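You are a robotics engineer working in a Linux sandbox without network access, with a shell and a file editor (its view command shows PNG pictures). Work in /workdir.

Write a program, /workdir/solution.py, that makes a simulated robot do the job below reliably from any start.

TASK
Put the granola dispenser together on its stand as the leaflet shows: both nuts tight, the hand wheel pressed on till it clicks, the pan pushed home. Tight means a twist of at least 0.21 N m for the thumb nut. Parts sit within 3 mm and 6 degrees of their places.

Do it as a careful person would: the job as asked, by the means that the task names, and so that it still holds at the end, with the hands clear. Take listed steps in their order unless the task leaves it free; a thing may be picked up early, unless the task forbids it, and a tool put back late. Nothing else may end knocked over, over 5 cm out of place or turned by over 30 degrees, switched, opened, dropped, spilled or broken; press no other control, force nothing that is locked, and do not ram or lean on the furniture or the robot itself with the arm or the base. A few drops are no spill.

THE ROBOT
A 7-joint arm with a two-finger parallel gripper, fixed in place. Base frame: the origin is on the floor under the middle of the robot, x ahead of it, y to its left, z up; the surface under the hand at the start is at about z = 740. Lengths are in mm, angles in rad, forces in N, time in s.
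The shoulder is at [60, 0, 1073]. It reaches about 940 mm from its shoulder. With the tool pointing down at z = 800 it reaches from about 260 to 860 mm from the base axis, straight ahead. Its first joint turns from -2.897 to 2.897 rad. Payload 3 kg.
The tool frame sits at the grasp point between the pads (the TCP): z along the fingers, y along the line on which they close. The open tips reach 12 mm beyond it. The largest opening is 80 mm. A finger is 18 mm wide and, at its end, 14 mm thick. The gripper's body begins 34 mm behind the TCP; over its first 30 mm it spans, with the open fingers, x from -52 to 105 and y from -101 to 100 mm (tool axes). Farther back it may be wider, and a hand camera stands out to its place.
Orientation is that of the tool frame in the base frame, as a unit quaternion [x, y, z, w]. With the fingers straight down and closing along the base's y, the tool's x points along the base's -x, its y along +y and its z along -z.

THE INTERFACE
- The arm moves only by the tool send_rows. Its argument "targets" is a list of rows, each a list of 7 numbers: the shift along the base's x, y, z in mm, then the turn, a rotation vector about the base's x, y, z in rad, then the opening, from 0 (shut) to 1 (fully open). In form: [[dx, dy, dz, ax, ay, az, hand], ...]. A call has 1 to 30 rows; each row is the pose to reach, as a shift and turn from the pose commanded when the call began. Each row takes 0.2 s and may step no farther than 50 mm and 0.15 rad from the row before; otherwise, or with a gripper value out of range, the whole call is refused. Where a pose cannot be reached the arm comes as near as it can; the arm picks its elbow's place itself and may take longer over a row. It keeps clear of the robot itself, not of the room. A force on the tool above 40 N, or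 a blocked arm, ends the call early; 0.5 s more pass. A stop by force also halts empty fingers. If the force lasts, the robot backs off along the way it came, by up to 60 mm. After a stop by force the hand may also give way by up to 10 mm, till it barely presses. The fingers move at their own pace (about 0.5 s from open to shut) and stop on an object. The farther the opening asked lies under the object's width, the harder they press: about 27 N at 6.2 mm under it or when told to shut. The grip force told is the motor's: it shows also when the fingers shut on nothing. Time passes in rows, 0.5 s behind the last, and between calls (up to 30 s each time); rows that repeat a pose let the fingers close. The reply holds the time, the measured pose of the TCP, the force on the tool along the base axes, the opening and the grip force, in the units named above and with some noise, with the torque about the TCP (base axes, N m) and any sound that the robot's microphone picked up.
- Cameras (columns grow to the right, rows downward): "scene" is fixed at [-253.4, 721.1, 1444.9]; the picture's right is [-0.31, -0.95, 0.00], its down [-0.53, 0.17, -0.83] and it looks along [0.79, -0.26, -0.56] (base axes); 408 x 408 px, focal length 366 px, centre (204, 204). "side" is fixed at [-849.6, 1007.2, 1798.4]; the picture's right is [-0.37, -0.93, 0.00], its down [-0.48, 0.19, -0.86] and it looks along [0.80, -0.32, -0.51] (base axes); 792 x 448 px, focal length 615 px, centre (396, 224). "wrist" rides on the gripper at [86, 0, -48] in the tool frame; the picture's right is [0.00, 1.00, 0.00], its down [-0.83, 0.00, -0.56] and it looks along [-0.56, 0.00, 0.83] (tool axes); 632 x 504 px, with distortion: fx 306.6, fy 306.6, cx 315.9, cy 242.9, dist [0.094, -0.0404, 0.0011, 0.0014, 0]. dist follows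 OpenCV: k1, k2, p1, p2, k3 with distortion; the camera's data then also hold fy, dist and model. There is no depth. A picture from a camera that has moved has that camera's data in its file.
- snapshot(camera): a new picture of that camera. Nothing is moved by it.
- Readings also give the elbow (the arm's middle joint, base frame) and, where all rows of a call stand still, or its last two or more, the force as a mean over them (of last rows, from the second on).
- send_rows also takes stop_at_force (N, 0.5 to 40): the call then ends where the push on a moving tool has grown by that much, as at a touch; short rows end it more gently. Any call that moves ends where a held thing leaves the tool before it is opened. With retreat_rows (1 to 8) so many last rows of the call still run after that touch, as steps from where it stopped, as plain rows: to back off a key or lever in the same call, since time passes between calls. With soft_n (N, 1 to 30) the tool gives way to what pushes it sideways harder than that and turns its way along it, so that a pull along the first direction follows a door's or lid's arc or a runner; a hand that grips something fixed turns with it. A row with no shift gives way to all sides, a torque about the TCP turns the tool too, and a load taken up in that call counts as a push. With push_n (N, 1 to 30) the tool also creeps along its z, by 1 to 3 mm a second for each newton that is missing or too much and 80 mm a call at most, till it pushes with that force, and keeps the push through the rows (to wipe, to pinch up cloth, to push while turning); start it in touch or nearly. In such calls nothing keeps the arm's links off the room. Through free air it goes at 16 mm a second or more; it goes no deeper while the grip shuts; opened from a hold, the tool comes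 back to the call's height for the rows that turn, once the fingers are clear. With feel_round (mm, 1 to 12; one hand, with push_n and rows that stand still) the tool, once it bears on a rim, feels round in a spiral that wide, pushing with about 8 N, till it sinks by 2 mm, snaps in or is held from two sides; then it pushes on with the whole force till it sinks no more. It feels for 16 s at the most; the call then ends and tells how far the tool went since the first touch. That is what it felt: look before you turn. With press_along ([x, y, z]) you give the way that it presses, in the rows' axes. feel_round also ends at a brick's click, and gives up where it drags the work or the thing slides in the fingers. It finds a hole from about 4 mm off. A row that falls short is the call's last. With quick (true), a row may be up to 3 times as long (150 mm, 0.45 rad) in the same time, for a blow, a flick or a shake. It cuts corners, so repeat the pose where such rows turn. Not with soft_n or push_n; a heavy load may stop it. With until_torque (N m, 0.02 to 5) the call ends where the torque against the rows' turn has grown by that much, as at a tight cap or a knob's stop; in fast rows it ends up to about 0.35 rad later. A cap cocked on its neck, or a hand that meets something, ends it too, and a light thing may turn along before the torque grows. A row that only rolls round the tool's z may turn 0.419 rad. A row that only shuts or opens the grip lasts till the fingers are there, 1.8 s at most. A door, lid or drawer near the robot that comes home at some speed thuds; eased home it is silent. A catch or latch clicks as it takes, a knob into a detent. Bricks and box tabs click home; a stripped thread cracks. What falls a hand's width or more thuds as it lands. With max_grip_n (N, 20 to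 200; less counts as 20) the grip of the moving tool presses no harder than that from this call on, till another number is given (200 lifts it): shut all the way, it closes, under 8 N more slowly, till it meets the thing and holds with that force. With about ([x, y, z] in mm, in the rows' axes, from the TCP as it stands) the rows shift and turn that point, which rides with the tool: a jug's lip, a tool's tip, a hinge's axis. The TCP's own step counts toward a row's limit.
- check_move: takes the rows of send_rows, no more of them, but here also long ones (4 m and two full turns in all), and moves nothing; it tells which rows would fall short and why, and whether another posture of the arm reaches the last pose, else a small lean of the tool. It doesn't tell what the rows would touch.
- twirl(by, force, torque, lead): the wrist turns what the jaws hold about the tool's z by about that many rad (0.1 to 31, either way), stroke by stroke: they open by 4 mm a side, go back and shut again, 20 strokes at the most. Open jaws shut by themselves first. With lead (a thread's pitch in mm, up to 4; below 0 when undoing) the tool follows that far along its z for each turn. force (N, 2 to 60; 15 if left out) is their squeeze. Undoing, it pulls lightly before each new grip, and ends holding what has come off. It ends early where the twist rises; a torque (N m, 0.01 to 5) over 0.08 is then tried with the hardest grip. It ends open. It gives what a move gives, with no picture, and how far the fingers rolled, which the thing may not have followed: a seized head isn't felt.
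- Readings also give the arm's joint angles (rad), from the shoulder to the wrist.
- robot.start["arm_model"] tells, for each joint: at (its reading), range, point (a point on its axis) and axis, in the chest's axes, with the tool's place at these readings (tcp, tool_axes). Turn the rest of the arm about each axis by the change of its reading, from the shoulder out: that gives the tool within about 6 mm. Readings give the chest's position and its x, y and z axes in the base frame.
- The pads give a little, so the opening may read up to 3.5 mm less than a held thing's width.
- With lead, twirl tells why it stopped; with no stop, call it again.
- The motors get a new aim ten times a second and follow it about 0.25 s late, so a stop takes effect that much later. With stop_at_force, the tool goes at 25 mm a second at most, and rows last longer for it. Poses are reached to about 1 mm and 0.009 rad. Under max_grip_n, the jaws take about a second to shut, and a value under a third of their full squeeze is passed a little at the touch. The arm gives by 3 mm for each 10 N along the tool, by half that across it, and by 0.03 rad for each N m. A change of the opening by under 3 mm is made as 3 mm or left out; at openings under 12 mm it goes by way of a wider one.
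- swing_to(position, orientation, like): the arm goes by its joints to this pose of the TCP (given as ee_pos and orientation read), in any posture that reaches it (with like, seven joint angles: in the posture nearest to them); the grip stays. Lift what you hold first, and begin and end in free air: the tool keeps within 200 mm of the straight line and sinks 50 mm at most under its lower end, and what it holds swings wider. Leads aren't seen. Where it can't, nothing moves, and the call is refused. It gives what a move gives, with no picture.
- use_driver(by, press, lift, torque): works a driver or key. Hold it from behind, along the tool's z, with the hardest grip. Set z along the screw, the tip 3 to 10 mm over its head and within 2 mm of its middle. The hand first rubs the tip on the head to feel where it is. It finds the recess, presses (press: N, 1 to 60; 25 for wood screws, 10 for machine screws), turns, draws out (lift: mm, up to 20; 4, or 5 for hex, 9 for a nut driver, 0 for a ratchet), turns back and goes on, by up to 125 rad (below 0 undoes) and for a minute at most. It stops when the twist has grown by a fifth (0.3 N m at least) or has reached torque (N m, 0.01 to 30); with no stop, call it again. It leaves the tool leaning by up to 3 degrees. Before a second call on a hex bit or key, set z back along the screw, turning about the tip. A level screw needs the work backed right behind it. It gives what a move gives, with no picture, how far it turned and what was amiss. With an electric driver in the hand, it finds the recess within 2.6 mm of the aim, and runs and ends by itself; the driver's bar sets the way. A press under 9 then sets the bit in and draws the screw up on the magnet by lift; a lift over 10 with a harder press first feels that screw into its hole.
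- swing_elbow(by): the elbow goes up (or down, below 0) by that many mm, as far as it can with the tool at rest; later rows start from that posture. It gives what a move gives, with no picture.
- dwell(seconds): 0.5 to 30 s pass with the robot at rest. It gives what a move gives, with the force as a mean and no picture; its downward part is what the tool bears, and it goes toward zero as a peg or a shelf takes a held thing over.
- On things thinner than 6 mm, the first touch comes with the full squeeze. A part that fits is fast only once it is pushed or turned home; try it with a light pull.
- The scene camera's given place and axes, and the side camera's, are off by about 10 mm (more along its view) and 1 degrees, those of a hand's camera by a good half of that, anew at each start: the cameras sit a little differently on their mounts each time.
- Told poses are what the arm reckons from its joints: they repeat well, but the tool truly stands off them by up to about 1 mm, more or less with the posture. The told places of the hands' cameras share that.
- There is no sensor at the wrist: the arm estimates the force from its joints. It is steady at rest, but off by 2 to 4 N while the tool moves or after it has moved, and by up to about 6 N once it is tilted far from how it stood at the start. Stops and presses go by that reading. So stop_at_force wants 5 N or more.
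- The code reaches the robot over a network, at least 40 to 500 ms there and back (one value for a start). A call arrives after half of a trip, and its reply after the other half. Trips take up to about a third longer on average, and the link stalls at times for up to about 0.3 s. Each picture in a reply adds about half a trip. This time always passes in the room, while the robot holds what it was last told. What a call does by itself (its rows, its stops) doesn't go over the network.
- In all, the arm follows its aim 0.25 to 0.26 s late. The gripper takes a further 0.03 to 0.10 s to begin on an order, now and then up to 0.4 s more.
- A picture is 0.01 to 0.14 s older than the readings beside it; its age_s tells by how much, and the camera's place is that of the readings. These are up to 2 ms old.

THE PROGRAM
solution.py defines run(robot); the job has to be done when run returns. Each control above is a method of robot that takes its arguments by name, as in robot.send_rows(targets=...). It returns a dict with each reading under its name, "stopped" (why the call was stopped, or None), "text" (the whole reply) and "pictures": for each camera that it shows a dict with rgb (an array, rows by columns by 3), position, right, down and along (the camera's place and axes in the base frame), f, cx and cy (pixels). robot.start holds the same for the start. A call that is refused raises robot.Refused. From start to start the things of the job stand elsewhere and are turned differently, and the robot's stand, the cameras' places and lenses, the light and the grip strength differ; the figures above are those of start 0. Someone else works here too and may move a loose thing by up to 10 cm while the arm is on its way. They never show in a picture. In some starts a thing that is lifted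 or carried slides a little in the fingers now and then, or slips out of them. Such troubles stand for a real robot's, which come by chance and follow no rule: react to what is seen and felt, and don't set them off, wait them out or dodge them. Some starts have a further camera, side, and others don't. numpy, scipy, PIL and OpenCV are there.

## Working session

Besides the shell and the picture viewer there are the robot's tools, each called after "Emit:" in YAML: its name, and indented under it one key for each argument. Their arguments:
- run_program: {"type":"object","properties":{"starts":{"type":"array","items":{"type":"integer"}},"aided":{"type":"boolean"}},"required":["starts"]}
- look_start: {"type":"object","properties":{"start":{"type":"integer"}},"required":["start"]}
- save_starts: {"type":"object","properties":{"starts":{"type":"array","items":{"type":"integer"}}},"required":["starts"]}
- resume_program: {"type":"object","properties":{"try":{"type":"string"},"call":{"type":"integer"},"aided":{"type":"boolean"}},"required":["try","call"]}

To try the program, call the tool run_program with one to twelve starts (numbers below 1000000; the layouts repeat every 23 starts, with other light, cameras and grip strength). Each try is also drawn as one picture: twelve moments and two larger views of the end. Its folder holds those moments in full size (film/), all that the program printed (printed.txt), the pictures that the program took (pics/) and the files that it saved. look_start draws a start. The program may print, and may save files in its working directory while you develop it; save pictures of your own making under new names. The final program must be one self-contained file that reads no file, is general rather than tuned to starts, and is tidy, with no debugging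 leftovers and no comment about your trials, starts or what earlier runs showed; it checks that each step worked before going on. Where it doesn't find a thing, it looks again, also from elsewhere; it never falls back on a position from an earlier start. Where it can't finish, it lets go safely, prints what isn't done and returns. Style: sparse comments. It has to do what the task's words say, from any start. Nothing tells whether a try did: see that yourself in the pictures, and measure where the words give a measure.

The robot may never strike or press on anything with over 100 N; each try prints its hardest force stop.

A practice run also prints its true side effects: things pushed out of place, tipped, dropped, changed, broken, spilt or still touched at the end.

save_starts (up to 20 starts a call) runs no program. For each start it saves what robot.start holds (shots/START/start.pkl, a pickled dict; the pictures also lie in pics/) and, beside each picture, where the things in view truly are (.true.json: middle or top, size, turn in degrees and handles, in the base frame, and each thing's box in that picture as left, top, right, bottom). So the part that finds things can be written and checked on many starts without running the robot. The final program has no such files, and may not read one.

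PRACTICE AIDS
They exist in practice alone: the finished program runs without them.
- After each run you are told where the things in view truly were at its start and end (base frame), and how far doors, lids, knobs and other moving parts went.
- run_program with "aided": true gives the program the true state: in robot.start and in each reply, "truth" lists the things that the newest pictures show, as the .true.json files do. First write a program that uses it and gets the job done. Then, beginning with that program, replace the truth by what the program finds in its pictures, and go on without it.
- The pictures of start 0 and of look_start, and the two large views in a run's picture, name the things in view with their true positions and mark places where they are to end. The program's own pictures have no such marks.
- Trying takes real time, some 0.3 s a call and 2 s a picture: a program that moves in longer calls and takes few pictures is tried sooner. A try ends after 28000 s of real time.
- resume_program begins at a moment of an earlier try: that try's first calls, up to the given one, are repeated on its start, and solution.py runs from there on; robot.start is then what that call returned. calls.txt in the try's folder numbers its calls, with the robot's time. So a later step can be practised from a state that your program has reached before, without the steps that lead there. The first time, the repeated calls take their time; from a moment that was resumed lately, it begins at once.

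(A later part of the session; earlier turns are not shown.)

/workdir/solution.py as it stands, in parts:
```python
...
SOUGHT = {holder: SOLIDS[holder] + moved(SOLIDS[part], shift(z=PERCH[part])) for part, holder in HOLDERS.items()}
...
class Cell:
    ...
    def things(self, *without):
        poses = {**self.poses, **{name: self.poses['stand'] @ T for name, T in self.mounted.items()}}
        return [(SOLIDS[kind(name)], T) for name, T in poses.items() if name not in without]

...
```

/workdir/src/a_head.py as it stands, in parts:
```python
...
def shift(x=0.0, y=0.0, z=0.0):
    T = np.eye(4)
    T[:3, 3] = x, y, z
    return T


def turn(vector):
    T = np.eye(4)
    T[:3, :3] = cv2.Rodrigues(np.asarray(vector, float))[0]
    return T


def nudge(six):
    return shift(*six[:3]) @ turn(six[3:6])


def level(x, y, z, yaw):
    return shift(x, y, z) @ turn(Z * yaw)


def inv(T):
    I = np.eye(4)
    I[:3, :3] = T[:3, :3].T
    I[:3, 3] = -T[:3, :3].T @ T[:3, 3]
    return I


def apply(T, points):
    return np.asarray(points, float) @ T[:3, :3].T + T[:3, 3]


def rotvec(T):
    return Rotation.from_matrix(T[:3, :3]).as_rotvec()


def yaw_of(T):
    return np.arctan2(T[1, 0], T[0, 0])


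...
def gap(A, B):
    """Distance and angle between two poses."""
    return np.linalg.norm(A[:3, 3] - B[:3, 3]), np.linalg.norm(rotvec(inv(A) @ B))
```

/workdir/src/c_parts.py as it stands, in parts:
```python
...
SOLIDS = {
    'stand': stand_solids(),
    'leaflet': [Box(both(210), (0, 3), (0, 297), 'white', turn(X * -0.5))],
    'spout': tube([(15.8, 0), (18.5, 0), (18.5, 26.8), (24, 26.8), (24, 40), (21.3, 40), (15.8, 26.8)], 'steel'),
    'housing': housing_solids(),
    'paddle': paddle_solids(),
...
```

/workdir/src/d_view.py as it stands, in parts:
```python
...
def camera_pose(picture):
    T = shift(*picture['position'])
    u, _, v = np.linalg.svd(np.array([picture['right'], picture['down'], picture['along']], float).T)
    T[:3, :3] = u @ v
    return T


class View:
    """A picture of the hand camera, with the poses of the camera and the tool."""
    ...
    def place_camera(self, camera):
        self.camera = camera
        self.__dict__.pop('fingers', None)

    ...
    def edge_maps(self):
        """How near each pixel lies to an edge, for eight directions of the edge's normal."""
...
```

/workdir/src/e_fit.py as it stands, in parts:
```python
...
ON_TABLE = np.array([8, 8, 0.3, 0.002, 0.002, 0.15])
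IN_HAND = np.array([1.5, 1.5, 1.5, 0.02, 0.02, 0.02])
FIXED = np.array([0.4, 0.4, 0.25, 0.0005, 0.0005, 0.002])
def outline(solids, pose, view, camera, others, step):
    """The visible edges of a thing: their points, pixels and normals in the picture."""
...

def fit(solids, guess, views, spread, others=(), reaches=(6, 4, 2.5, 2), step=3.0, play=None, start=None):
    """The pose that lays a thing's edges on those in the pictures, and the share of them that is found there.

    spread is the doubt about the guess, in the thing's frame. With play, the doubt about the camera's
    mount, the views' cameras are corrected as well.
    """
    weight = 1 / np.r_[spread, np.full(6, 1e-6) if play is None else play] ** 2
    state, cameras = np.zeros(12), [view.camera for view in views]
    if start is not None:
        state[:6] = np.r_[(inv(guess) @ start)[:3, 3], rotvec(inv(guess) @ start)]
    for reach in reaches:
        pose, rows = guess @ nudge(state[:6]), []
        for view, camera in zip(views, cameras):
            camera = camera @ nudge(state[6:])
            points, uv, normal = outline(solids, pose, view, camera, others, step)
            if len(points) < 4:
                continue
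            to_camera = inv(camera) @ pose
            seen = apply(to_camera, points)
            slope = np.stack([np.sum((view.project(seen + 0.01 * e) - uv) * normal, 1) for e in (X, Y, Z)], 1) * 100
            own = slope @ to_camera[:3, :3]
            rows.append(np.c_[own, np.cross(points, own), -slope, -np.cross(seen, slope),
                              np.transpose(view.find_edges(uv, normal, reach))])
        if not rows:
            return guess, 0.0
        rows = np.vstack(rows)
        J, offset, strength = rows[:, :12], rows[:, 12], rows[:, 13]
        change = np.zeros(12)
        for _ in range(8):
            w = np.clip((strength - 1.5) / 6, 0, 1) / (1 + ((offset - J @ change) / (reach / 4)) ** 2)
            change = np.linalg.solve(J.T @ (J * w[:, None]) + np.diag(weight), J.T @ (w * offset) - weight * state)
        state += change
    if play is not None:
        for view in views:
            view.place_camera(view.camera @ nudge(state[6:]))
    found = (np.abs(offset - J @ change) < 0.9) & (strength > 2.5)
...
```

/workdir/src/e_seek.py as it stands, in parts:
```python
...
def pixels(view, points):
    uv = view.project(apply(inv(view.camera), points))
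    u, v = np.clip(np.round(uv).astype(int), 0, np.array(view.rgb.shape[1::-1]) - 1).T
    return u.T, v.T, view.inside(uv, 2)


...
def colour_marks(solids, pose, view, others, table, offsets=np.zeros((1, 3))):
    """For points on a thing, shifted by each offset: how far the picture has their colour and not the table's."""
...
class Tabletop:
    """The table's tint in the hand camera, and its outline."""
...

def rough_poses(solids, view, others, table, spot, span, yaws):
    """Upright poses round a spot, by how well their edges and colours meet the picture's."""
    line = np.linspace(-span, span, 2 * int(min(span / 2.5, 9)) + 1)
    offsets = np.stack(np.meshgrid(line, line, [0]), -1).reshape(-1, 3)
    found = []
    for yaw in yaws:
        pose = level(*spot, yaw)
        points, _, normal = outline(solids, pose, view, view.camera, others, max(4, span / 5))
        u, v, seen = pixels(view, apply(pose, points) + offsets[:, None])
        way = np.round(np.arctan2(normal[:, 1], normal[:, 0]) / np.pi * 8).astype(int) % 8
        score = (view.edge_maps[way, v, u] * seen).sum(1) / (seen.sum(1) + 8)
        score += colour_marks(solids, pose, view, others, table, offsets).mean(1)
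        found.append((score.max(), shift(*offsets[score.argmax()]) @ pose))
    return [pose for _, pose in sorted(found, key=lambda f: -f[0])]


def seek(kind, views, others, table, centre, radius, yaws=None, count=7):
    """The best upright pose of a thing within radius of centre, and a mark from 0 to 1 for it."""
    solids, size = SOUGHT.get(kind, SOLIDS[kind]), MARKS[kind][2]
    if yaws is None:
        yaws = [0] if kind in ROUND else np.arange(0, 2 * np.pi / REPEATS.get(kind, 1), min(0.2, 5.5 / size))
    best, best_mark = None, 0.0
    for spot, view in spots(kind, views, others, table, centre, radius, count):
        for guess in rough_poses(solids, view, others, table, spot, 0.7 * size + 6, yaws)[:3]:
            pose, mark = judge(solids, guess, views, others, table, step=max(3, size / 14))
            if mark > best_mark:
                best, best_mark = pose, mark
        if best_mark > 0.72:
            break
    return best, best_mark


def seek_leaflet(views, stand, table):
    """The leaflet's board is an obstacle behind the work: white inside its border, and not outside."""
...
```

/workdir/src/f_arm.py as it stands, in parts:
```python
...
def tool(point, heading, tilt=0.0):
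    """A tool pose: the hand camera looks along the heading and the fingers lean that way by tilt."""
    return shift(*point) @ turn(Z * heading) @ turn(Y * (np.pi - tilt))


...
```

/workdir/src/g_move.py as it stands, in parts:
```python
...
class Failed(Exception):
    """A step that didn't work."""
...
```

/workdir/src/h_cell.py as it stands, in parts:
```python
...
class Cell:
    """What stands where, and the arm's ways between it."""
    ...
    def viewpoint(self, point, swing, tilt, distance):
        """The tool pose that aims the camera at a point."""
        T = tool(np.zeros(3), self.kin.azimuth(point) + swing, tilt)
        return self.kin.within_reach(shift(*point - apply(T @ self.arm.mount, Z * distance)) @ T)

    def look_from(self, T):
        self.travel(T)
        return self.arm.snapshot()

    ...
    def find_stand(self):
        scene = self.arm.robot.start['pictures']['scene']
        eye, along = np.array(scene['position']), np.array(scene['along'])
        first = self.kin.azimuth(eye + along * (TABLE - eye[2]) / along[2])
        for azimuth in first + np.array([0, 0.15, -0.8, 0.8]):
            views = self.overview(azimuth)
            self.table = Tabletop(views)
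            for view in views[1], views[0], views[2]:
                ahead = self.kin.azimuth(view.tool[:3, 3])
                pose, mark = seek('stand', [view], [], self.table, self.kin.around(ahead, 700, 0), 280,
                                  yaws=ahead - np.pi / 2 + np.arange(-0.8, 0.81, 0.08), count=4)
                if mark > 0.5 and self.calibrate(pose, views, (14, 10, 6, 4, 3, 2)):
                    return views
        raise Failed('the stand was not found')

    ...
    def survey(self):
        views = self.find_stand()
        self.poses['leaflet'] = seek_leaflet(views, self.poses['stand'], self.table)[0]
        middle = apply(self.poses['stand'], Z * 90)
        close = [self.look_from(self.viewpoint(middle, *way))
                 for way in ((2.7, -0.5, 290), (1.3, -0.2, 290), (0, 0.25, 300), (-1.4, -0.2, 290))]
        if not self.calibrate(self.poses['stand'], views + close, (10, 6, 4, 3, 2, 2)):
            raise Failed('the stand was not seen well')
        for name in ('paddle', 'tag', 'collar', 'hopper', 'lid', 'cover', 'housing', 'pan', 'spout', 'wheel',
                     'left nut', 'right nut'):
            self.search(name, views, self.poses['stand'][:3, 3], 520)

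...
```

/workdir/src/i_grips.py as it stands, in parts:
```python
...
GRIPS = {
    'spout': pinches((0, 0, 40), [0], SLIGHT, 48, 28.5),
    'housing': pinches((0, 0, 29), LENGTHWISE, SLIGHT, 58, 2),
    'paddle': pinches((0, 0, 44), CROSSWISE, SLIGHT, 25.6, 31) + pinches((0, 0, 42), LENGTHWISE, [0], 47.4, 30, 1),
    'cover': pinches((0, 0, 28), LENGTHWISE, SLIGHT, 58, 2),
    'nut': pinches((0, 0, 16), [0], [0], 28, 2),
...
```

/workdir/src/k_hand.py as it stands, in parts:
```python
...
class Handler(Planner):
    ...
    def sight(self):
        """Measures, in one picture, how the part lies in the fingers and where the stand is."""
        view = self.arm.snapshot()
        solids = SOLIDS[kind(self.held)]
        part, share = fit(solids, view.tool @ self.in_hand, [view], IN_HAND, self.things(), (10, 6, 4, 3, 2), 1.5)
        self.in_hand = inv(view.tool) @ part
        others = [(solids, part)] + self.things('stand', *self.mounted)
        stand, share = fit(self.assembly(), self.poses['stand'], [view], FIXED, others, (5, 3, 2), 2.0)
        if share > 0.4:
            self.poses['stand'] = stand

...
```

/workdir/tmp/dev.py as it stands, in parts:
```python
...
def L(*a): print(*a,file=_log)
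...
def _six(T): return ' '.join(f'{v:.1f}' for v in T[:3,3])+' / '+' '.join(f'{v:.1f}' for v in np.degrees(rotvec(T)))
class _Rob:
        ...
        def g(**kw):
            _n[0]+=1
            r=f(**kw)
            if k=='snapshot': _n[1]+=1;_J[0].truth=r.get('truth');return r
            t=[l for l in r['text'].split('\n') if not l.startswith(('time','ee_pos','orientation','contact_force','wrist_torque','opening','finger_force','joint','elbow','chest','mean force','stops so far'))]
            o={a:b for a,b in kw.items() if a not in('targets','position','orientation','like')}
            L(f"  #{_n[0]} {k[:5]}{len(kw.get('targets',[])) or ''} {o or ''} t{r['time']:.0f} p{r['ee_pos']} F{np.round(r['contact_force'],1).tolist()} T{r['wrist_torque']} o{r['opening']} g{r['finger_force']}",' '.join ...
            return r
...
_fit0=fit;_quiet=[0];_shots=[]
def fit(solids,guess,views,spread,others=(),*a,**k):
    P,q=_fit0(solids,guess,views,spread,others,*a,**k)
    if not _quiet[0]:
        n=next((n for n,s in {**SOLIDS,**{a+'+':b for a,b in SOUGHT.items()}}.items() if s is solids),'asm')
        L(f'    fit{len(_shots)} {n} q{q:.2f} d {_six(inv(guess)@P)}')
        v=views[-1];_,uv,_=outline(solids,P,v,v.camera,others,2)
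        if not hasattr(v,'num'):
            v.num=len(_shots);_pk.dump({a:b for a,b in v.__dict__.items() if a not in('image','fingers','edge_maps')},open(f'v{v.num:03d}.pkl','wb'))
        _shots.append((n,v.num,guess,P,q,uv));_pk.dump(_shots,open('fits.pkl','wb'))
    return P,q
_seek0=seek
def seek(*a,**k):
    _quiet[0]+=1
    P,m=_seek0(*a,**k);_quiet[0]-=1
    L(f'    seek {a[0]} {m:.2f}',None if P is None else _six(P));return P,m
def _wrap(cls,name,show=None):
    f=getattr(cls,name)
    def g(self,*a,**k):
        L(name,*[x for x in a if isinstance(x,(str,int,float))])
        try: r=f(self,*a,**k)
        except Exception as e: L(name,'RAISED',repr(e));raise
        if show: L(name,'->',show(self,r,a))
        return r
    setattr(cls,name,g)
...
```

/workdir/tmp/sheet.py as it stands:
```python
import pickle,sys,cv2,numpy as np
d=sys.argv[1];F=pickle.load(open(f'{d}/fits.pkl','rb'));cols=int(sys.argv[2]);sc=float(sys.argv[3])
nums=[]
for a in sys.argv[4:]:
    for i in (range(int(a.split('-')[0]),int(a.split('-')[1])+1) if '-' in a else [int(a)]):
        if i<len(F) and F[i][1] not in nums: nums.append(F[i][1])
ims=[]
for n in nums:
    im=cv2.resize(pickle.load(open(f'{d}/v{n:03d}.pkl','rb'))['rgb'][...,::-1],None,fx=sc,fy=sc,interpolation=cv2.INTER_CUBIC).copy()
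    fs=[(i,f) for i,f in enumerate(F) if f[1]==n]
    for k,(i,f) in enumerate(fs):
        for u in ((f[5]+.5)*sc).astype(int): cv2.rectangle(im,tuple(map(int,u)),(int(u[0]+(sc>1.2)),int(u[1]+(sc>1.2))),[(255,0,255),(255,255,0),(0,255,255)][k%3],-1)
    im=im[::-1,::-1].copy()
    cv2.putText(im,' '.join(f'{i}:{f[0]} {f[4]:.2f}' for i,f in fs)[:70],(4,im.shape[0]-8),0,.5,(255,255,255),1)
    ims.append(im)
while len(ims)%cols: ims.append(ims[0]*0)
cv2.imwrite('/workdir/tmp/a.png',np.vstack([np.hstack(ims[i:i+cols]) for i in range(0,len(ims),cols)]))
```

```bash
cd /workdir; d=runs/012_start0; sed -n '/STATE spout/,$p' $d/log.txt | cut -c1-200; head -30 $d/log.txt | grep fit; python3 tmp/sheet.py $d 2 1.3 10-19
```

```text
STATE spout call 34
pick housing
grasp housing housing
  #35 send_3  t79 p[641.0, 399.1, 918.8] F[-0.8, 1.3, -0.9] T[-0.17, -0.1, -0.03] o74.2 g0.0 
  #36 send_28  t85 p[290.0, 567.3, 829.3] F[0.3, 0.8, -1.0] T[0.01, 0.06, -0.03] o74.2 g0.0 
    fit8 housing q0.82 d -0.6 -1.6 -1.3 / -0.0 0.0 -0.2
  #38 send_3  t86 p[287.4, 566.9, 821.8] F[-0.9, 0.0, -0.5] T[0.21, -0.02, 0.04] o74.2 g0.2 
  #39 send_5 {'stop_at_force': 8} t88 p[287.7, 567.3, 797.4] F[-0.4, 0.4, -0.3] T[-0.01, -0.06, 0.0] o74.2 g0.1 
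  #40 send_12 {'stop_at_force': 7} t91 p[287.9, 567.5, 767.9] F[-1.1, 0.7, 0.5] T[-0.08, -0.05, 0.03] o74.2 g0.0 
  #41 send_3  t92 p[288.0, 567.5, 768.0] F[-0.2, 0.7, 0.3] T[-0.12, 0.0, 0.04] o57.9 g27.1 
grasp -> (True, 't0/a0 w58')
  #42 send_4  t94 p[287.8, 567.3, 781.7] F[-0.3, 1.0, -3.1] T[-0.1, -0.11, -0.14] o57.9 g26.8 
  #43 send_6  t95 p[288.3, 567.1, 827.1] F[-0.4, -0.4, -2.2] T[0.13, -0.06, 0.03] o57.9 g26.7 
  #44 send_21  t100 p[642.0, 401.0, 983.3] F[-1.3, 1.5, -2.8] T[-0.14, -0.26, 0.0] o57.9 g27.1 
sight
    fit9 housing q0.23 d 0.2 1.1 -0.3 / 0.0 -0.2 -1.3
    fit10 asm q0.42 d -1.4 0.2 0.0 / 0.0 -0.0 -0.1
sight -> in hand 0.2 1.1 -0.3 / 0.0 -0.2 -1.3 stand 640.9 403.0 738.5 / 0.0 0.0 -44.8
  #46 send_4  t102 p[639.7, 401.9, 958.7] F[-0.8, 0.5, 0.0] T[0.02, -0.11, -0.04] o57.9 g26.6 
sight
    fit11 housing q0.28 d 1.7 0.2 -0.4 / 0.7 -1.2 0.4
    fit12 asm q0.41 d -0.1 0.1 0.0 / -0.0 -0.0 0.1
sight -> in hand 1.9 1.3 -0.6 / 0.7 -1.4 -0.9 stand 640.8 403.1 738.6 / 0.0 0.0 -44.8
lower 68.6
  #48 send_2  t103 p[639.2, 402.8, 954.6] F[-0.8, 0.6, -1.6] T[0.05, 0.02, 0.01] o57.9 g27.4 
  #49 send_30 {'stop_at_force': 6} t105 p[639.2, 403.3, 950.8] F[-0.6, 0.5, -1.3] T[0.0, -0.02, -0.05] o57.9 g27.4 stopped in row 7: FORCE
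  #50 send_30 {'stop_at_force': 6} t106 p[638.9, 403.9, 949.4] F[-2.9, 0.8, -1.5] T[0.02, 0.12, 0.01] o57.9 g27.2 stopped in row 6: FORCE
  #51 send_30 {'stop_at_force': 6} t108 p[638.7, 404.2, 948.4] F[-1.6, 3.0, -0.2] T[-0.08, 0.0, 0.05] o57.9 g26.7 stopped in row 5: FORCE
lower -> (np.float64(65.73679648256268), '-1.2 0.4 65.7 / 0.0 0.1 0.2')
  #52 send_2  t109 p[641.0, 401.6, 957.2] F[0.1, -0.3, -2.2] T[0.08, 0.0, 0.05] o57.9 g27.0 
sight
    fit13 housing q0.19 d 1.5 0.1 0.7 / 0.3 -0.4 0.4
    fit14 asm q0.30 d -0.4 -0.0 0.0 / 0.0 -0.0 -0.1
sight -> in hand 3.4 1.4 0.1 / 1.0 -1.8 -0.5 stand 640.8 403.1 738.6 / 0.0 0.0 -44.8
lower 68.6
  #54 send_2  t110 p[638.2, 403.2, 953.3] F[-1.5, -0.6, -2.0] T[0.14, -0.08, 0.01] o57.9 g27.1 
  #55 send_30 {'stop_at_force': 6} t113 p[637.5, 404.1, 946.8] F[-0.3, 0.7, -1.9] T[0.01, 0.0, 0.04] o57.9 g26.7 stopped in row 9: FORCE
  #56 send_30 {'stop_at_force': 6} t114 p[638.1, 404.3, 946.9] F[-2.2, 0.8, 0.6] T[-0.07, -0.02, -0.01] o57.9 g27.0 stopped in row 4: FORCE
lower -> (np.float64(64.93070987668314), '-0.6 -0.0 64.9 / 0.0 0.4 0.0')
  #57 send_2  t115 p[639.0, 403.5, 955.9] F[-1.7, 1.0, -2.1] T[-0.08, -0.09, -0.07] o57.9 g27.1 
sight
    fit15 housing q0.18 d 0.4 -0.5 0.2 / -0.7 -0.1 0.6
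    fit16 asm q0.33 d -1.4 0.2 0.0 / -0.0 -0.0 0.0
sight -> in hand 3.8 0.8 0.3 / 0.2 -2.0 0.1 stand 640.8 403.1 738.6 / 0.0 0.0 -44.8
lower 68.6
  #59 send_2  t116 p[638.5, 403.5, 954.9] F[-1.5, 0.9, 0.9] T[0.15, 0.19, 0.02] o57.9 g27.4 
  #60 send_30 {'stop_at_force': 6} t118 p[639.1, 404.0, 953.1] F[-1.0, 0.5, -1.9] T[0.01, 0.0, -0.06] o57.9 g26.9 stopped in row 4: FORCE
lower -> (np.float64(71.30359492160423), '0.9 0.3 71.3 / 0.1 -0.0 -0.3')
  #61 send_1  t118 p[638.1, 405.1, 956.3] F[-0.6, 0.5, -1.6] T[0.05, -0.01, -0.06] o57.9 g27.0 
sight
    fit17 housing q0.23 d 0.5 -0.3 -0.5 / -0.5 -0.9 -0.4
    fit18 asm q0.30 d -0.6 0.1 -0.0 / -0.0 -0.0 0.0
sight -> in hand 4.3 0.5 -0.2 / -0.3 -2.9 -0.4 stand 640.8 403.1 738.6 / 0.0 0.0 -44.8
lower 68.6
  #63 send_1  t119 p[638.3, 405.1, 953.7] F[-0.7, 0.4, -0.4] T[0.1, -0.06, 0.07] o57.9 g27.2 
  #64 send_30 {'stop_at_force': 6} t121 p[638.1, 405.3, 951.5] F[0.0, 0.0, 0.9] T[-0.07, 0.05, 0.01] o57.9 g27.1 stopped in row 6: FORCE
  #65 send_30 {'stop_at_force': 6} t123 p[637.8, 403.8, 951.0] F[-0.7, 1.2, 0.1] T[-0.13, 0.03, 0.09] o57.9 g27.7 stopped in row 5: FORCE
lower -> (np.float64(68.64142442813068), '0.4 -0.8 68.6 / 0.1 -0.5 0.3')
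  #66 send_2  t124 p[638.6, 405.0, 957.0] F[-1.7, 0.0, -2.3] T[0.04, -0.05, -0.03] o57.9 g27.1 
sight
    fit19 housing q0.32 d 1.0 -1.6 -0.2 / 0.0 -0.7 2.5
    fit20 asm q0.28 d -0.3 0.1 0.0 / -0.0 -0.0 0.0
sight -> in hand 5.3 -1.1 -0.4 / -0.3 -3.5 2.1 stand 640.8 403.1 738.6 / 0.0 0.0 -44.8
lower 68.6
  #68 send_2  t125 p[639.6, 406.2, 954.7] F[-2.0, 0.3, -1.1] T[0.1, -0.18, -0.05] o57.9 g26.8 
  #69 send_30 {'stop_at_force': 6} t127 p[639.8, 406.5, 951.5] F[-0.6, -0.1, 0.3] T[0.15, -0.03, 0.0] o57.9 g26.5 stopped in row 6: FORCE
  #70 send_30 {'stop_at_force': 6} t128 p[638.6, 406.6, 951.7] F[-1.0, 1.6, 1.3] T[-0.09, -0.09, -0.12] o57.9 g26.9 stopped in row 4: FORCE
lower -> (np.float64(69.08931223686562), '-0.7 0.0 69.1 / 0.1 0.0 -0.0')
  #71 send_1  t129 p[638.2, 405.4, 956.0] F[-0.6, 1.1, -1.2] T[-0.02, -0.04, -0.14] o57.9 g26.5 
sight
    fit21 housing q0.33 d -0.5 -0.8 0.8 / -1.2 0.5 -0.2
    fit22 asm q0.15 d -0.3 0.2 0.0 / -0.0 -0.0 0.0
sight -> in hand 4.8 -2.0 0.4 / -1.6 -3.0 1.9 stand 640.8 403.1 738.6 / 0.0 0.0 -44.8
Traceback (most recent call last):
  File "solution.py", line 1432, in run
    for n,e in (('spout',26.8),('housing',68.6),('paddle',29),('cover',24.6)): attempt(j,n,j.put,e)
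                                                                               ~~~~~~~^^^^^^^^^^^^^
  File "solution.py", line 1381, in attempt
    try: f(name,*a);_save(j,name.replace(' ',''));return
         ~^^^^^^^^^
  File "solution.py", line 1315, in put
    raise Failed('it does not go in')
<run_path>.Failed: it does not go in

    fit0 stand q0.90 d -2.7 -1.8 0.0 / 0.2 0.2 0.5
    fit1 leaflet q0.92 d -5.5 3.0 0.3 / 0.0 0.0 -0.6
    fit2 stand q0.74 d 5.7 -2.1 -2.4 / -0.1 -0.1 -0.5
```

View /workdir/tmp/a.png

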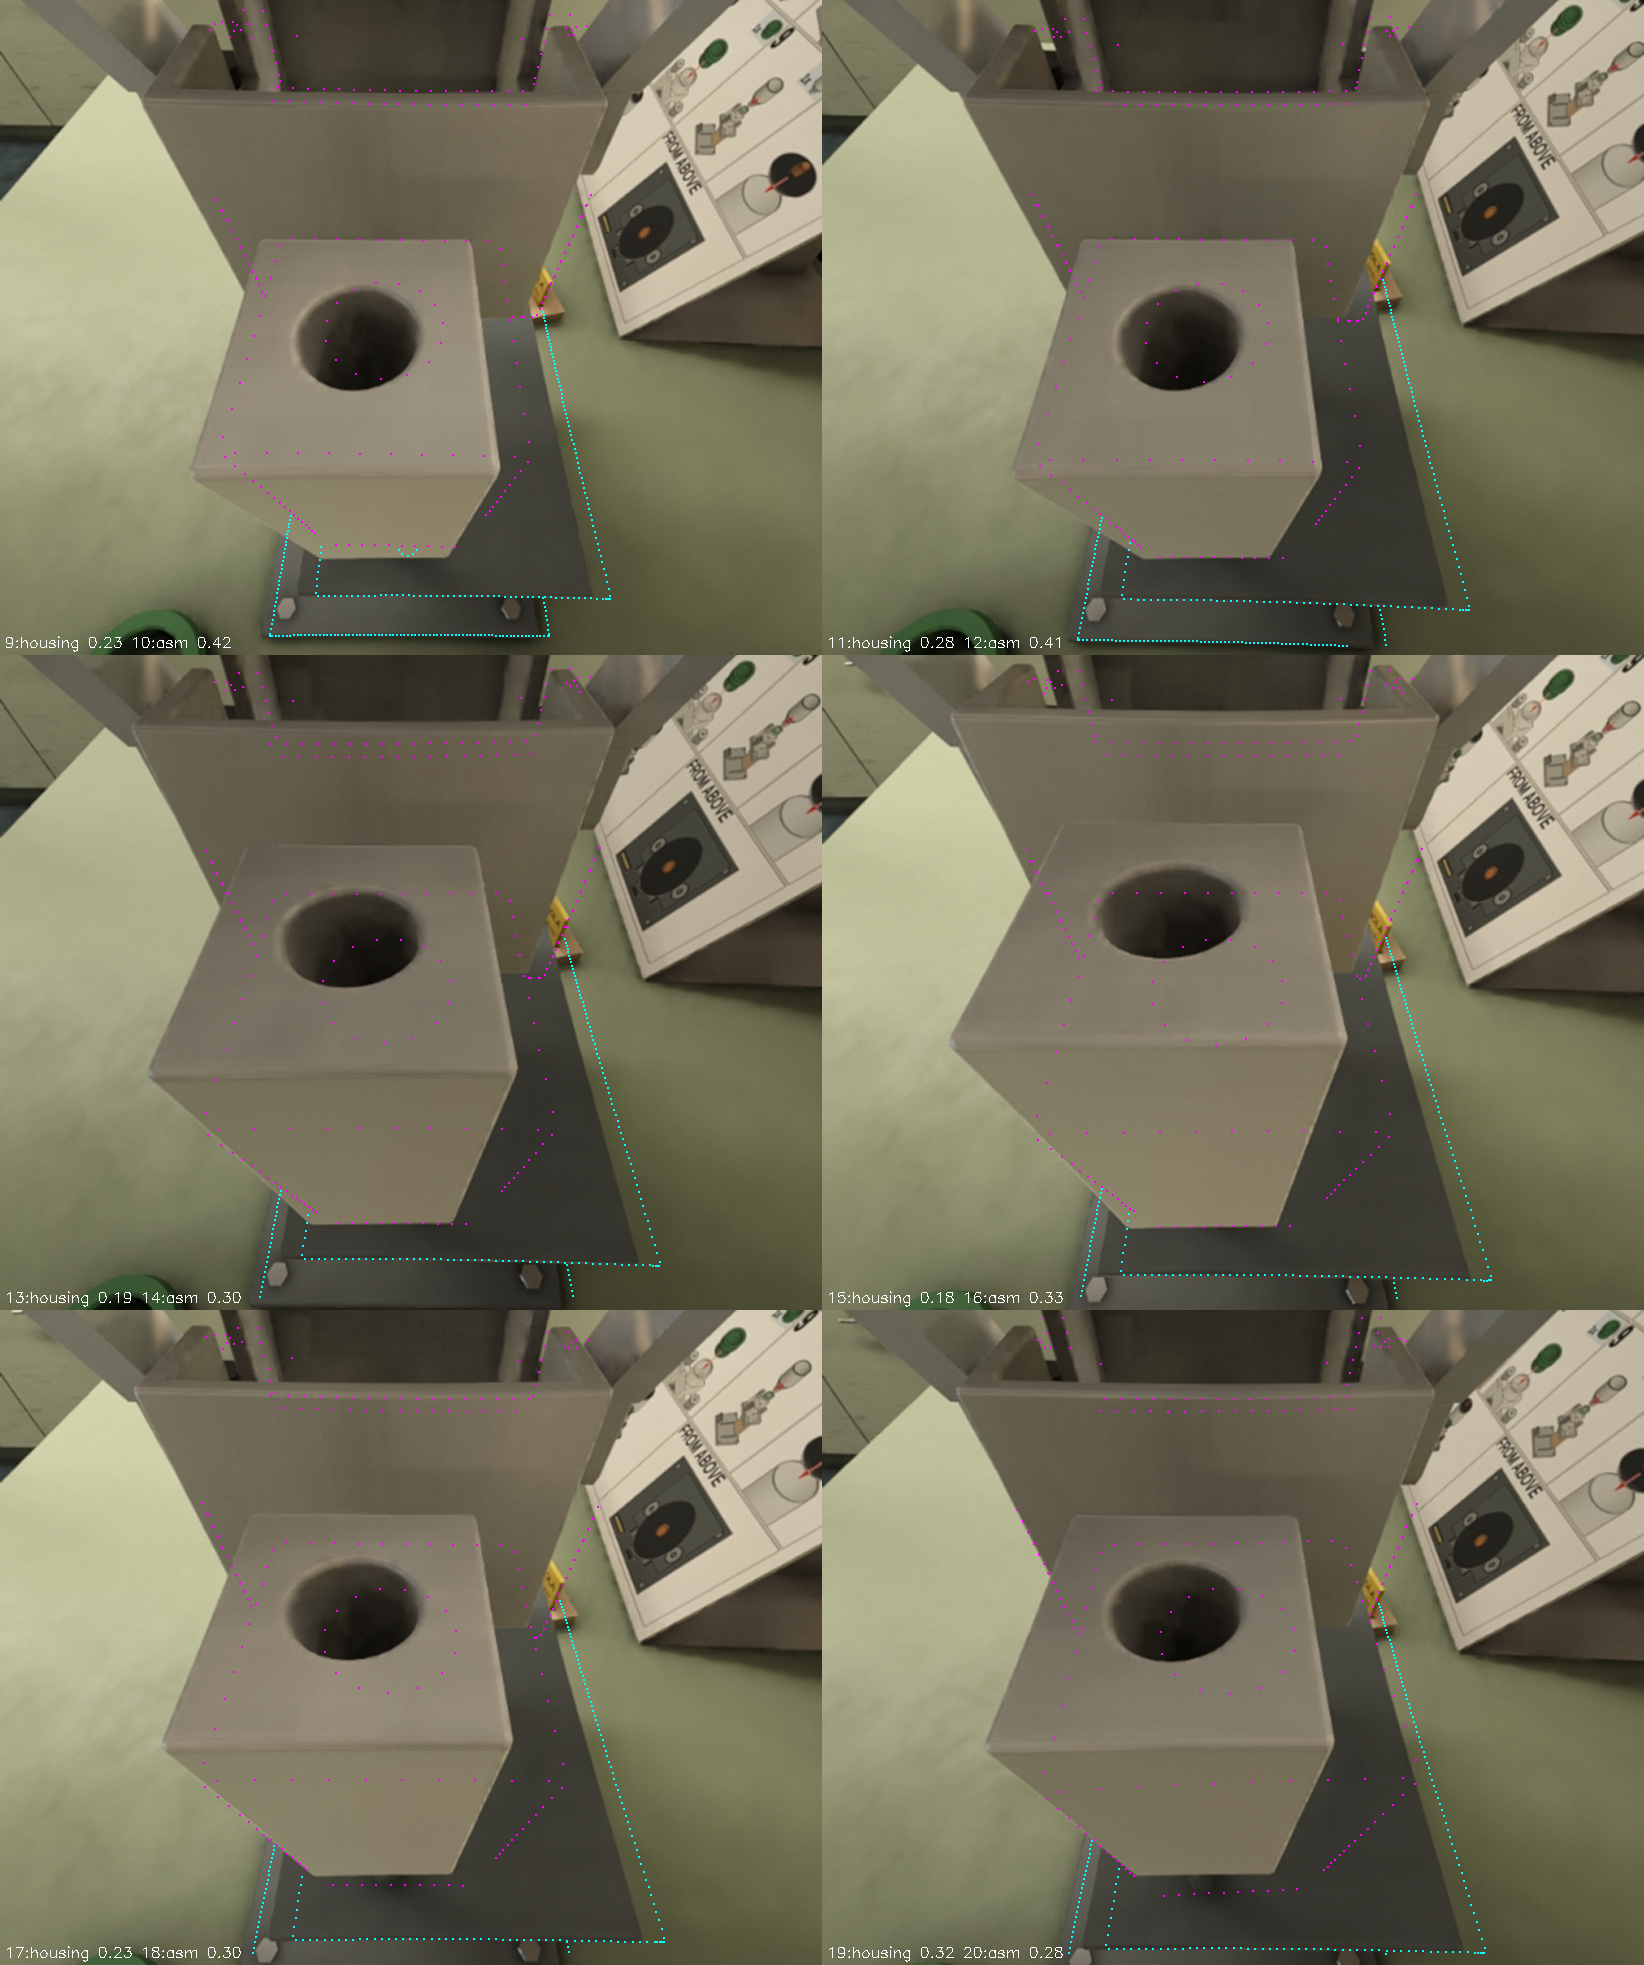

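```bash
cd /workdir; ls runs/012_start0/pics | head -20; cat runs/012_start0/pics/$(ls runs/012_start0/pics | grep json | head -1); echo; head -22 runs/012_start0/log.txt | cut -c1-150; ls runs/007_start5; cat tmp/run_survey.py | head -50
```

```text
000_scene.json
000_scene.png
000_side.json
000_side.png
000_wrist.json
000_wrist.png
003_wrist.json
003_wrist.png
006_wrist.json
006_wrist.png
009_wrist.json
009_wrist.png
012_wrist.json
012_wrist.png
014_wrist.json
014_wrist.png
017_wrist.json
017_wrist.png
019_wrist.json
019_wrist.png
{"position": [-253.4, 721.1, 1444.9], "right": [-0.3087, -0.9512, 0.0], "down": [-0.5303, 0.1721, -0.8301], "along": [0.7896, -0.2563, -0.5576], "f": 365.5, "cx": 204.0, "cy": 204.0, "age_s": 0.097}
  #1 send_7  t2 p[557.5, 53.0, 1110.2] F[-2.4, 1.6, 0.0] T[-0.22, -0.19, -0.04] o80.0 g0.0 
  #2 swing  t4 p[557.4, 52.7, 1109.7] F[-1.7, -0.3, 0.4] T[0.09, -0.19, 0.05] o80.0 g0.1 
  #4 send_8  t6 p[492.4, 250.9, 1110.7] F[-2.0, 0.6, -1.6] T[-0.03, -0.21, 0.14] o80.0 g0.1 
  #6 send_8  t8 p[352.5, 406.2, 1110.3] F[-0.1, 0.6, -0.7] T[0.02, 0.16, 0.07] o80.0 g0.1 
  #7 swing  t9 p[352.7, 405.9, 1110.3] F[0.7, 0.5, -1.1] T[0.16, 0.03, 0.08] o80.0 g0.0 
    seek stand 0.79 640.0 408.1 740.4 / -0.1 -0.0 -44.6
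    fit0 stand q0.90 d -2.7 -1.8 0.0 / 0.2 0.2 0.5
    fit1 leaflet q0.92 d -5.5 3.0 0.3 / 0.0 0.0 -0.6
  #9 send_23  t17 p[611.6, 405.2, 1040.6] F[-1.1, 0.3, 0.8] T[0.03, -0.19, 0.09] o80.0 g0.1 
  #11 send_14  t20 p[650.6, 373.0, 1039.0] F[-0.1, 1.4, -0.2] T[-0.04, -0.12, 0.1] o80.0 g0.0 
  #13 send_14  t24 p[529.4, 331.0, 1008.9] F[-0.7, 1.4, -0.2] T[-0.09, -0.07, -0.01] o80.0 g0.1 
  #15 send_15  t27 p[609.2, 434.1, 1038.7] F[-0.9, -0.3, -0.2] T[0.14, -0.07, -0.05] o80.0 g0.0 
    fit2 stand q0.74 d 5.7 -2.1 -2.4 / -0.1 -0.1 -0.5
    seek paddle 0.72 533.2 550.0 739.9 / -0.0 0.0 -31.1
    seek block 0.90 606.8 591.8 739.9 / -0.0 -0.0 147.7
    seek collar 0.73 627.1 235.2 739.5 / -0.0 -0.0 0.0
    seek drainer 0.72 780.5 282.3 738.3 / 0.0 0.1 53.0
    seek lid 0.83 884.8 166.2 739.6 / -0.0 0.0 0.0
    seek cover 0.81 418.7 612.7 739.7 / 0.0 0.0 146.0
    seek housing 0.80 289.7 567.1 740.0 / -0.0 0.0 104.5
    seek pan 0.75 463.1 724.4 739.9 / -0.0 -0.0 52.1
    seek spout 0.79 433.3 400.0 739.9 / 0.0 -0.0 -0.0
calls.txt
film
film.png
pics
printed.txt
solution.py
survey.pkl

def run(robot):
    import pickle
    a=Arm(robot);K=a.kin
    p=robot.start['pictures']['scene'];h=p['position']+p['along']*(740-p['position'][2])/p['along'][2]
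    az=K.azimuth(h);out=[]
    for d in (0,-0.45,0.45):
        T=tool(K.around(az+d,500,1090),az+d,-0.15);q=K.solve(T)
        ok=a.send(paced([K.forward(a.joints+(q-a.joints)*k)[0] for k in np.linspace(0,1,20)],40,0.13)+[T])
        print(ok,gap(a.pose,T),(a.joints-q).round(2),a.reply['time'])
        a.take_posture(q)
        print('  ',gap(a.pose,T),(a.joints-q).round(2),a.reply['time'])
        a.settle(T);print('  ',gap(a.pose,T),a.reply['time'])
        r=robot.snapshot(camera='wrist');out.append((r['pictures']['wrist'],r.get('truth')))
    pickle.dump((out,a.mount),open('survey.pkl','wb'))
```

```bash
cd /workdir; python3 - <<'E'
p='src/h_cell.py';s=open(p).read()
a=s.index("                if mark > 0.5 and self.calibrate");b=s.index("        for name in ('paddle', 'tag'")
s=s[:a]+'''                if mark > 0.5:
                    self.poses['stand'] = pose
                    return views
        raise Failed('the stand was not found')

    def remount(self, mount, views):
        self.arm.mount = mount
        for view in views:
            view.place_camera(view.tool @ mount)

    def calibrate(self, views):
        """Fits the stand together with the hand camera's mount; gives the share of edges in the worst view."""
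        solids, stand, rows, shifts = SOLIDS['stand'], self.poses['stand'], [np.eye(5) * 0.1], [np.zeros(5)]
        for view in views:
            guess = rough_poses(solids, view, [], self.table, stand[:3, 3], 27, [yaw_of(stand)])[0]
            pose, share = fit(solids, guess, [view], ON_TABLE, step=5)
            ray = pose[:3, 3] + 60 * Z - view.camera[:3, 3]
            along_ray = np.c_[np.eye(2), -ray[:2] / ray[2]]
            rows.append(share ** 2 * np.c_[np.eye(2), -along_ray @ view.tool[:3, :3]])
            shifts.append(share ** 2 * (pose - stand)[:2, 3])
        error = np.linalg.lstsq(np.vstack(rows), np.concatenate(shifts), rcond=None)[0]
        self.remount(shift(*error[2:]) @ self.arm.mount, views)
        stand = fit(solids, shift(*error[:2]) @ stand, views, ON_TABLE * [1, 1, 2, 1, 1, 1],
                    reaches=(12, 9, 6, 4, 3, 2, 2), play=np.array([6, 6, 6, 0.012, 0.012, 0.012]))[0]
        self.remount(inv(views[0].tool) @ views[0].camera, views)
        self.poses['stand'] = stand
        return [fit(solids, stand, [view], FIXED / 100, reaches=[2])[1] for view in views]

    def survey(self):
        views = self.find_stand()
        self.poses['leaflet'] = seek_leaflet(views, self.poses['stand'], self.table)[0]
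        middle = apply(self.poses['stand'], Z * 90)
        close = [self.look_from(self.viewpoint(middle, *way))
                 for way in ((2.7, -0.5, 290), (1.3, -0.2, 290), (0, 0.25, 300), (-1.4, -0.2, 290))]
        if not any(min(self.calibrate(views + close)[3:]) > 0.6 for _ in range(3)):
            raise Failed('the stand was not seen well')
'''+s[b:]
open(p,'w').write(s)
p='src/e_fit.py';s=open(p).read()
s=s.replace(", play=None, start=None):",", play=None):").replace('''    if start is not None:
        state[:6] = np.r_[(inv(guess) @ start)[:3, 3], rotvec(inv(guess) @ start)]
''','')
open(p,'w').write(s)
E
cat > tmp/cal2.py <<'E'
import glob,pickle,json,sys,time,types
exec(''.join(open(f).read() for f in sorted(glob.glob('/workdir/src/[a-z]_*.py'))))
def pic(f):
    p=json.load(open(f));p['rgb']=cv2.imread(f[:-4]+'png')[...,::-1].copy();return p
def load(d):
    s=int(d.split('start')[1]);st=pickle.load(open(f'shots/{s%23}/start.pkl','rb')) if s<23 else None
    fs=sorted(glob.glob(d+'/pics/*wrist.json'));P=[pic(f) for f in fs]
    T=shift(*st['ee_pos']);T[:3,:3]=Rotation.from_quat(st['orientation']).as_matrix()
    m=inv(T)@camera_pose(P[0])
    out=[]
    for p in P[1:]:
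        if not out or gap(camera_pose(p),out[-1].camera)[0]>5: out.append(View(p,camera_pose(p)@inv(m),camera_pose(p),80))
    return out[:7],m
if __name__=='__main__':
  rng=np.random.default_rng(0)
  for d in sys.argv[1:]:
    V,m=load(d);true=None
    for k in range(6):
        c=Cell.__new__(Cell);c.arm=types.SimpleNamespace();c.table=Tabletop(V[:3])
        c.remount(m if k==0 else true@nudge(rng.normal(0,[7,7,7,.012,.012,.012])),V)
        t=time.time();g=level(641,400,740,-.785)
        pose,mark=seek('stand',[V[1]],[],c.table,g[:3,3],200,yaws=-.785+np.arange(-.2,.21,.08),count=4);c.poses={'stand':pose}
        q=c.calibrate(V)
        if k==0:true=c.arm.mount
        D=inv(m)@c.arm.mount
        print(d,round(mark,2),pose[:2,3].round(),np.round(q,2),c.poses['stand'][:3,3].round(1),D[:3,3].round(1),np.degrees(rotvec(D)).round(2),round(time.time()-t,1))
E
python3 tmp/cal2.py runs/012_start0 runs/009_start1
```

```text
runs/012_start0 0.79 [640. 408.] [0.86 0.87 0.89 0.79 0.84 0.87 0.83] [639.2 399.6 739. ] [-3.8 -1.3  5.3] [ 0.51 -0.22  0.25] 2.3
runs/012_start0 0.68 [640. 397.] [0.87 0.87 0.88 0.8  0.82 0.87 0.83] [639.3 399.7 738.9] [-3.8 -1.4  5.5] [ 0.5  -0.21  0.25] 1.7
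runs/012_start0 0.71 [649. 413.] [0.86 0.86 0.89 0.78 0.84 0.88 0.82] [639.2 399.6 739.1] [-3.8 -1.2  5.3] [ 0.52 -0.22  0.25] 1.6
runs/012_start0 0.76 [650. 385.] [0.86 0.86 0.89 0.79 0.84 0.87 0.82] [639.2 399.6 739.1] [-3.8 -1.2  5.3] [ 0.51 -0.22  0.25] 1.2
runs/012_start0 0.84 [640. 399.] [0.87 0.87 0.88 0.78 0.84 0.87 0.83] [639.2 399.6 738.9] [-3.8 -1.3  5.4] [ 0.52 -0.22  0.25] 1.1
runs/012_start0 0.79 [642. 407.] [0.86 0.86 0.89 0.79 0.83 0.87 0.83] [639.2 399.6 739. ] [-3.8 -1.3  5.3] [ 0.51 -0.22  0.25] 1.1
runs/009_start1 0.62 [638. 401.] [0.95 0.92 0.94 0.85 0.86 0.91 0.83] [639.4 399.4 740.1] [  5.5  -3.1 -11.5] [-0.34 -1.23 -0.31] 2.5
runs/009_start1 0.91 [639. 392.] [0.95 0.92 0.94 0.85 0.86 0.9  0.83] [639.4 399.4 740.1] [  5.5  -3.1 -11.5] [-0.34 -1.23 -0.31] 1.1
runs/009_start1 0.71 [639. 383.] [0.95 0.92 0.94 0.85 0.86 0.91 0.83] [639.4 399.5 740.1] [  5.5  -3.1 -11.5] [-0.34 -1.23 -0.31] 1.7
runs/009_start1 0.82 [636. 418.] [0.95 0.92 0.94 0.85 0.86 0.91 0.84] [639.4 399.5 740.1] [  5.5  -3.1 -11.6] [-0.34 -1.23 -0.31] 1.1
runs/009_start1 0.76 [647. 420.] [0.95 0.92 0.93 0.85 0.86 0.91 0.83] [639.4 399.4 740.2] [  5.5  -3.1 -11.6] [-0.34 -1.23 -0.31] 1.1
runs/009_start1 0.86 [648. 387.] [0.96 0.92 0.93 0.85 0.86 0.91 0.83] [639.4 399.4 740.1] [  5.6  -3.1 -11.5] [-0.34 -1.24 -0.31] 1.1
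```

```bash
cd /workdir; sed -i 's/ON_TABLE \* \[1, 1, 2, 1, 1, 1\],/ON_TABLE * [1, 1, 0.05, 1, 1, 1],/; s/stand = fit(solids, shift(\*error\[:2\]) @ stand, views/stand = fit(solids, level(*stand[:2, 3] + error[:2], TABLE, yaw_of(stand)), views/' src/h_cell.py; sed -i 's/range(6)/range(2)/' tmp/cal2.py; python3 tmp/cal2.py runs/012_start0 runs/009_start1; grep -n "fit[3-7] " runs/012_start0/log.txt
```

```text
runs/012_start0 0.79 [640. 408.] [0.86 0.86 0.89 0.79 0.86 0.85 0.8 ] [639.1 399.6 740. ] [-3.9 -0.7  4.6] [ 0.52 -0.21  0.25] 2.0
runs/012_start0 0.74 [641. 397.] [0.86 0.87 0.89 0.79 0.86 0.85 0.8 ] [639.1 399.6 740. ] [-3.9 -0.7  4.6] [ 0.53 -0.21  0.25] 1.1
runs/009_start1 0.62 [638. 401.] [0.95 0.92 0.94 0.85 0.85 0.9  0.83] [639.4 399.4 740. ] [  5.5  -3.1 -11.5] [-0.34 -1.23 -0.31] 2.7
runs/009_start1 0.65 [649. 414.] [0.95 0.92 0.94 0.85 0.85 0.9  0.83] [639.4 399.4 740. ] [  5.6  -3.2 -11.5] [-0.34 -1.23 -0.31] 1.8
31:    fit3 spout q0.77 d 0.6 0.5 -0.8 / -0.0 0.0 0.0
41:    fit4 spout q0.85 d 1.2 2.4 -0.4 / -0.0 -0.2 0.0
42:    fit5 asm q0.89 d 2.2 0.4 0.4 / -0.0 0.1 -0.0
46:    fit6 spout q0.84 d -0.1 -0.0 0.1 / -0.0 0.0 -0.0
47:    fit7 asm q0.89 d 0.3 0.2 0.1 / -0.0 0.0 0.0
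```

```bash
cd /workdir; python3 - <<'E'
p='src/e_seek.py';s=open(p).read()
a=s.index("def rough_poses");b=s.index("def seek(")
s=s[:a]+'''def lattice(span, pitch, u=X, v=Y):
    line = np.linspace(-span, span, 2 * int(span / pitch) + 1)
    return (line[:, None, None] * u + line[:, None] * v).reshape(-1, 3)


def ranked(solids, view, others, table, poses, offsets, step):
    """The poses, each at its best offset, by how well their edges and colours meet the picture's."""
    found = []
    for pose in poses:
        points, _, normal = outline(solids, pose, view, view.camera, others, step)
        u, v, seen = pixels(view, apply(pose, points) + offsets[:, None])
        way = np.round(np.arctan2(normal[:, 1], normal[:, 0]) / np.pi * 8).astype(int) % 8
        score = (view.edge_maps[way, v, u] * seen).sum(1) / (seen.sum(1) + 8)
        score += colour_marks(solids, pose, view, others, table, offsets).mean(1)
        found.append((score.max(), shift(*offsets[score.argmax()]) @ pose))
    return [pose for _, pose in sorted(found, key=lambda f: -f[0])]


def rough_poses(solids, view, others, table, spot, span, yaws):
    poses = [level(*spot, yaw) for yaw in yaws]
    return ranked(solids, view, others, table, poses, lattice(span, max(2.5, span / 9)), max(4, span / 5))


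def seek_in_hand(solids, view, others, table, in_hand):
    """How a part lies in the fingers, where it may have slid or pivoted, and the share of its edges found."""
    def refined(guess):
        return fit(solids, guess, [view], IN_HAND, others, (10, 6, 4, 3, 2), 1.5)

    fits = [refined(view.tool @ in_hand)]
    if fits[0][1] < 0.7:
        poses = [view.tool @ turn(Y * a) @ in_hand for a in np.arange(-0.5, 0.51, 0.025)]
        offsets = lattice(12, 0.9, view.tool[:3, 0], view.tool[:3, 2])
        fits += map(refined, ranked(solids, view, others, table, poses, offsets, 3)[:5])
    pose, share = max(fits, key=lambda f: f[1] + 0.06 * (f is fits[0]))
    return inv(view.tool) @ pose, share


'''+s[b:]
open(p,'w').write(s)
E
cat > tmp/ih.py <<'E'
import sys;sys.argv=sys.argv[:1]
exec(open('/workdir/tmp/cal2.py').read().split("if __name__")[0])
d='runs/012_start0';V,m=load(d)
c=Cell.__new__(Cell);c.arm=types.SimpleNamespace();c.table=Tabletop(V[:3]);c.remount(m,V);c.poses={'stand':level(640,400,740,-.785)};c.calibrate(V)
F=pickle.load(open(d+'/fits.pkl','rb'))
def lv(p):
    v=View.__new__(View);v.__dict__=pickle.load(open(p,'rb'));v.image=v.rgb.astype(np.float32);v.camera=v.tool@c.arm.mount;return v
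for i in (9,11,13,15,17,19,21):
    v=lv(f'{d}/v{F[i][1]:03d}.pkl');g=[x for x in GRIPS['housing']]
    g=min(g,key=lambda g:gap(v.tool@inv(g.pose),F[i][2])[1]+g.cost*.01).pose
    t=time.time();H,q=seek_in_hand(SOLIDS['housing'],v,[],c.table,inv(g));D=H@g
    P,q2=fit(SOLIDS['stand'],c.poses['stand'],[v],FIXED,[(SOLIDS['housing'],v.tool@H)],(5,3,2),2.)
    print(i,round(q,2),D[:3,3].round(1),np.degrees(rotvec(D)).round(1),round(time.time()-t,1),round(q2,2),P[:3,3].round(1))
E
python3 tmp/ih.py
```

```text
9 0.59 [ 1.8 -0.2 -1.3] [-0.  -0.4  0.3] 1.9 0.82 [639.  399.4 740.1]
11 0.56 [ 1.7 -0.2 -0.9] [-0.3  0.3 -0.2] 1.8 0.69 [639.1 399.5 740.1]
13 0.54 [ 2.1 -0.2 -1.8] [0.1 4.2 0.1] 1.9 0.87 [638.6 400.  740.2]
15 0.6 [ 1.8 -0.2 -2.4] [-0.2  5.   0.2] 2.0 0.82 [638.4 400.8 740.1]
17 0.59 [ 1.9 -0.1 -1.7] [-0.2  2.5  0.1] 1.5 0.82 [638.8 400.1 740.2]
19 0.58 [ 1.9 -0.2 -1.7] [-0.1  2.3  0.1] 1.8 0.82 [639.  400.  740.2]
21 0.63 [ 2.  -0.  -1.5] [0.  3.9 0.2] 1.8 0.83 [638.9 399.9 740.1]
```

```bash
cd /workdir; python3 - <<'E'
p='src/e_fit.py';s=open(p).read()
s=s.replace("""        J, offset, strength = rows[:, :12], rows[:, 12], rows[:, 13]
""","""        coarse = np.maximum(1, 0.28 * np.linalg.norm(rows[:, :3], axis=1))
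        J, offset, strength = rows[:, :12] / coarse[:, None], rows[:, 12] / coarse, rows[:, 13]
""")
open(p,'w').write(s)
p='src/k_hand.py';s=open(p).read()
s=s.replace("""        part, share = fit(solids, view.tool @ self.in_hand, [view], IN_HAND, self.things(), (10, 6, 4, 3, 2), 1.5)
        self.in_hand = inv(view.tool) @ part
        others = [(solids, part)] +""","""        self.in_hand, share = seek_in_hand(solids, view, self.things(), self.table, self.in_hand)
        others = [(solids, view.tool @ self.in_hand)] +""")
open(p,'w').write(s)
p='tmp/dev.py';s=open(p).read()
s=s.replace("def _wrap(","""_sih=seek_in_hand
def seek_in_hand(solids,view,others,table,H):
    _quiet[0]+=1;G,q=_sih(solids,view,others,table,H);_quiet[0]-=1
    _note(solids,view.tool@H,view.tool@G,q,view,others);return G,q
def _wrap(""")
a=s.index("def fit(solids");b=s.index("_seek0=seek")
s=s[:a]+'''def _note(solids,guess,P,q,v,others):
    n=next((n for n,s in {**SOLIDS,**{a+'+':b for a,b in SOUGHT.items()}}.items() if s is solids),'asm')
    L(f'    fit{len(_shots)} {n} q{q:.2f} d {_six(inv(guess)@P)}')
    _,uv,_=outline(solids,P,v,v.camera,others,2)
    if not hasattr(v,'num'):
        v.num=len(_shots);_pk.dump({a:b for a,b in v.__dict__.items() if a not in('image','fingers','edge_maps')},open(f'v{v.num:03d}.pkl','wb'))
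    _shots.append((n,v.num,guess,P,q,uv));_pk.dump(_shots,open('fits.pkl','wb'))
def fit(solids,guess,views,spread,others=(),*a,**k):
    P,q=_fit0(solids,guess,views,spread,others,*a,**k)
    if not _quiet[0]: _note(solids,guess,P,q,views[-1],others)
    return P,q
_cal0=Cell.calibrate
def _cal(s,v):
    _quiet[0]+=1;q=_cal0(s,v);_quiet[0]-=1
    L('calibrate',np.round(q,2),_six(s.poses['stand']),'mount',_six(inv(s.arm.told_mount)@s.arm.mount));return q
Cell.calibrate=_cal
'''+s[b:]
open(p,'w').write(s)
E
python3 tmp/ih.py; cat src/[a-z]_*.py tmp/dev.py tmp/run1.py > solution.py
```

```text
9 0.7 [ 1.8 -0.2 -1.2] [-0.1 -0.1  0.3] 1.6 0.83 [639.  399.4 740.1]
11 0.64 [ 1.7 -0.2 -0.7] [0.3 0.8 0.4] 1.6 0.69 [639.1 399.5 740.1]
13 0.8 [ 1.9 -0.2 -1.5] [0.1 4.9 0.4] 1.6 0.87 [638.6 400.  740.1]
15 0.74 [ 1.9 -0.2 -2. ] [-0.1  5.8  0.2] 1.5 0.83 [638.4 400.8 740.1]
17 0.74 [ 1.9 -0.3 -1.8] [-0.4  2.4  0.2] 1.6 0.83 [638.8 400.1 740.2]
19 0.8 [ 1.9 -0.2 -1.7] [-0.2  2.4  0.2] 1.6 0.82 [639.  400.  740.2]
21 0.75 [ 2.  -0.1 -1.6] [-0.1  3.8  0.2] 1.4 0.83 [638.9 399.9 740.1]
```

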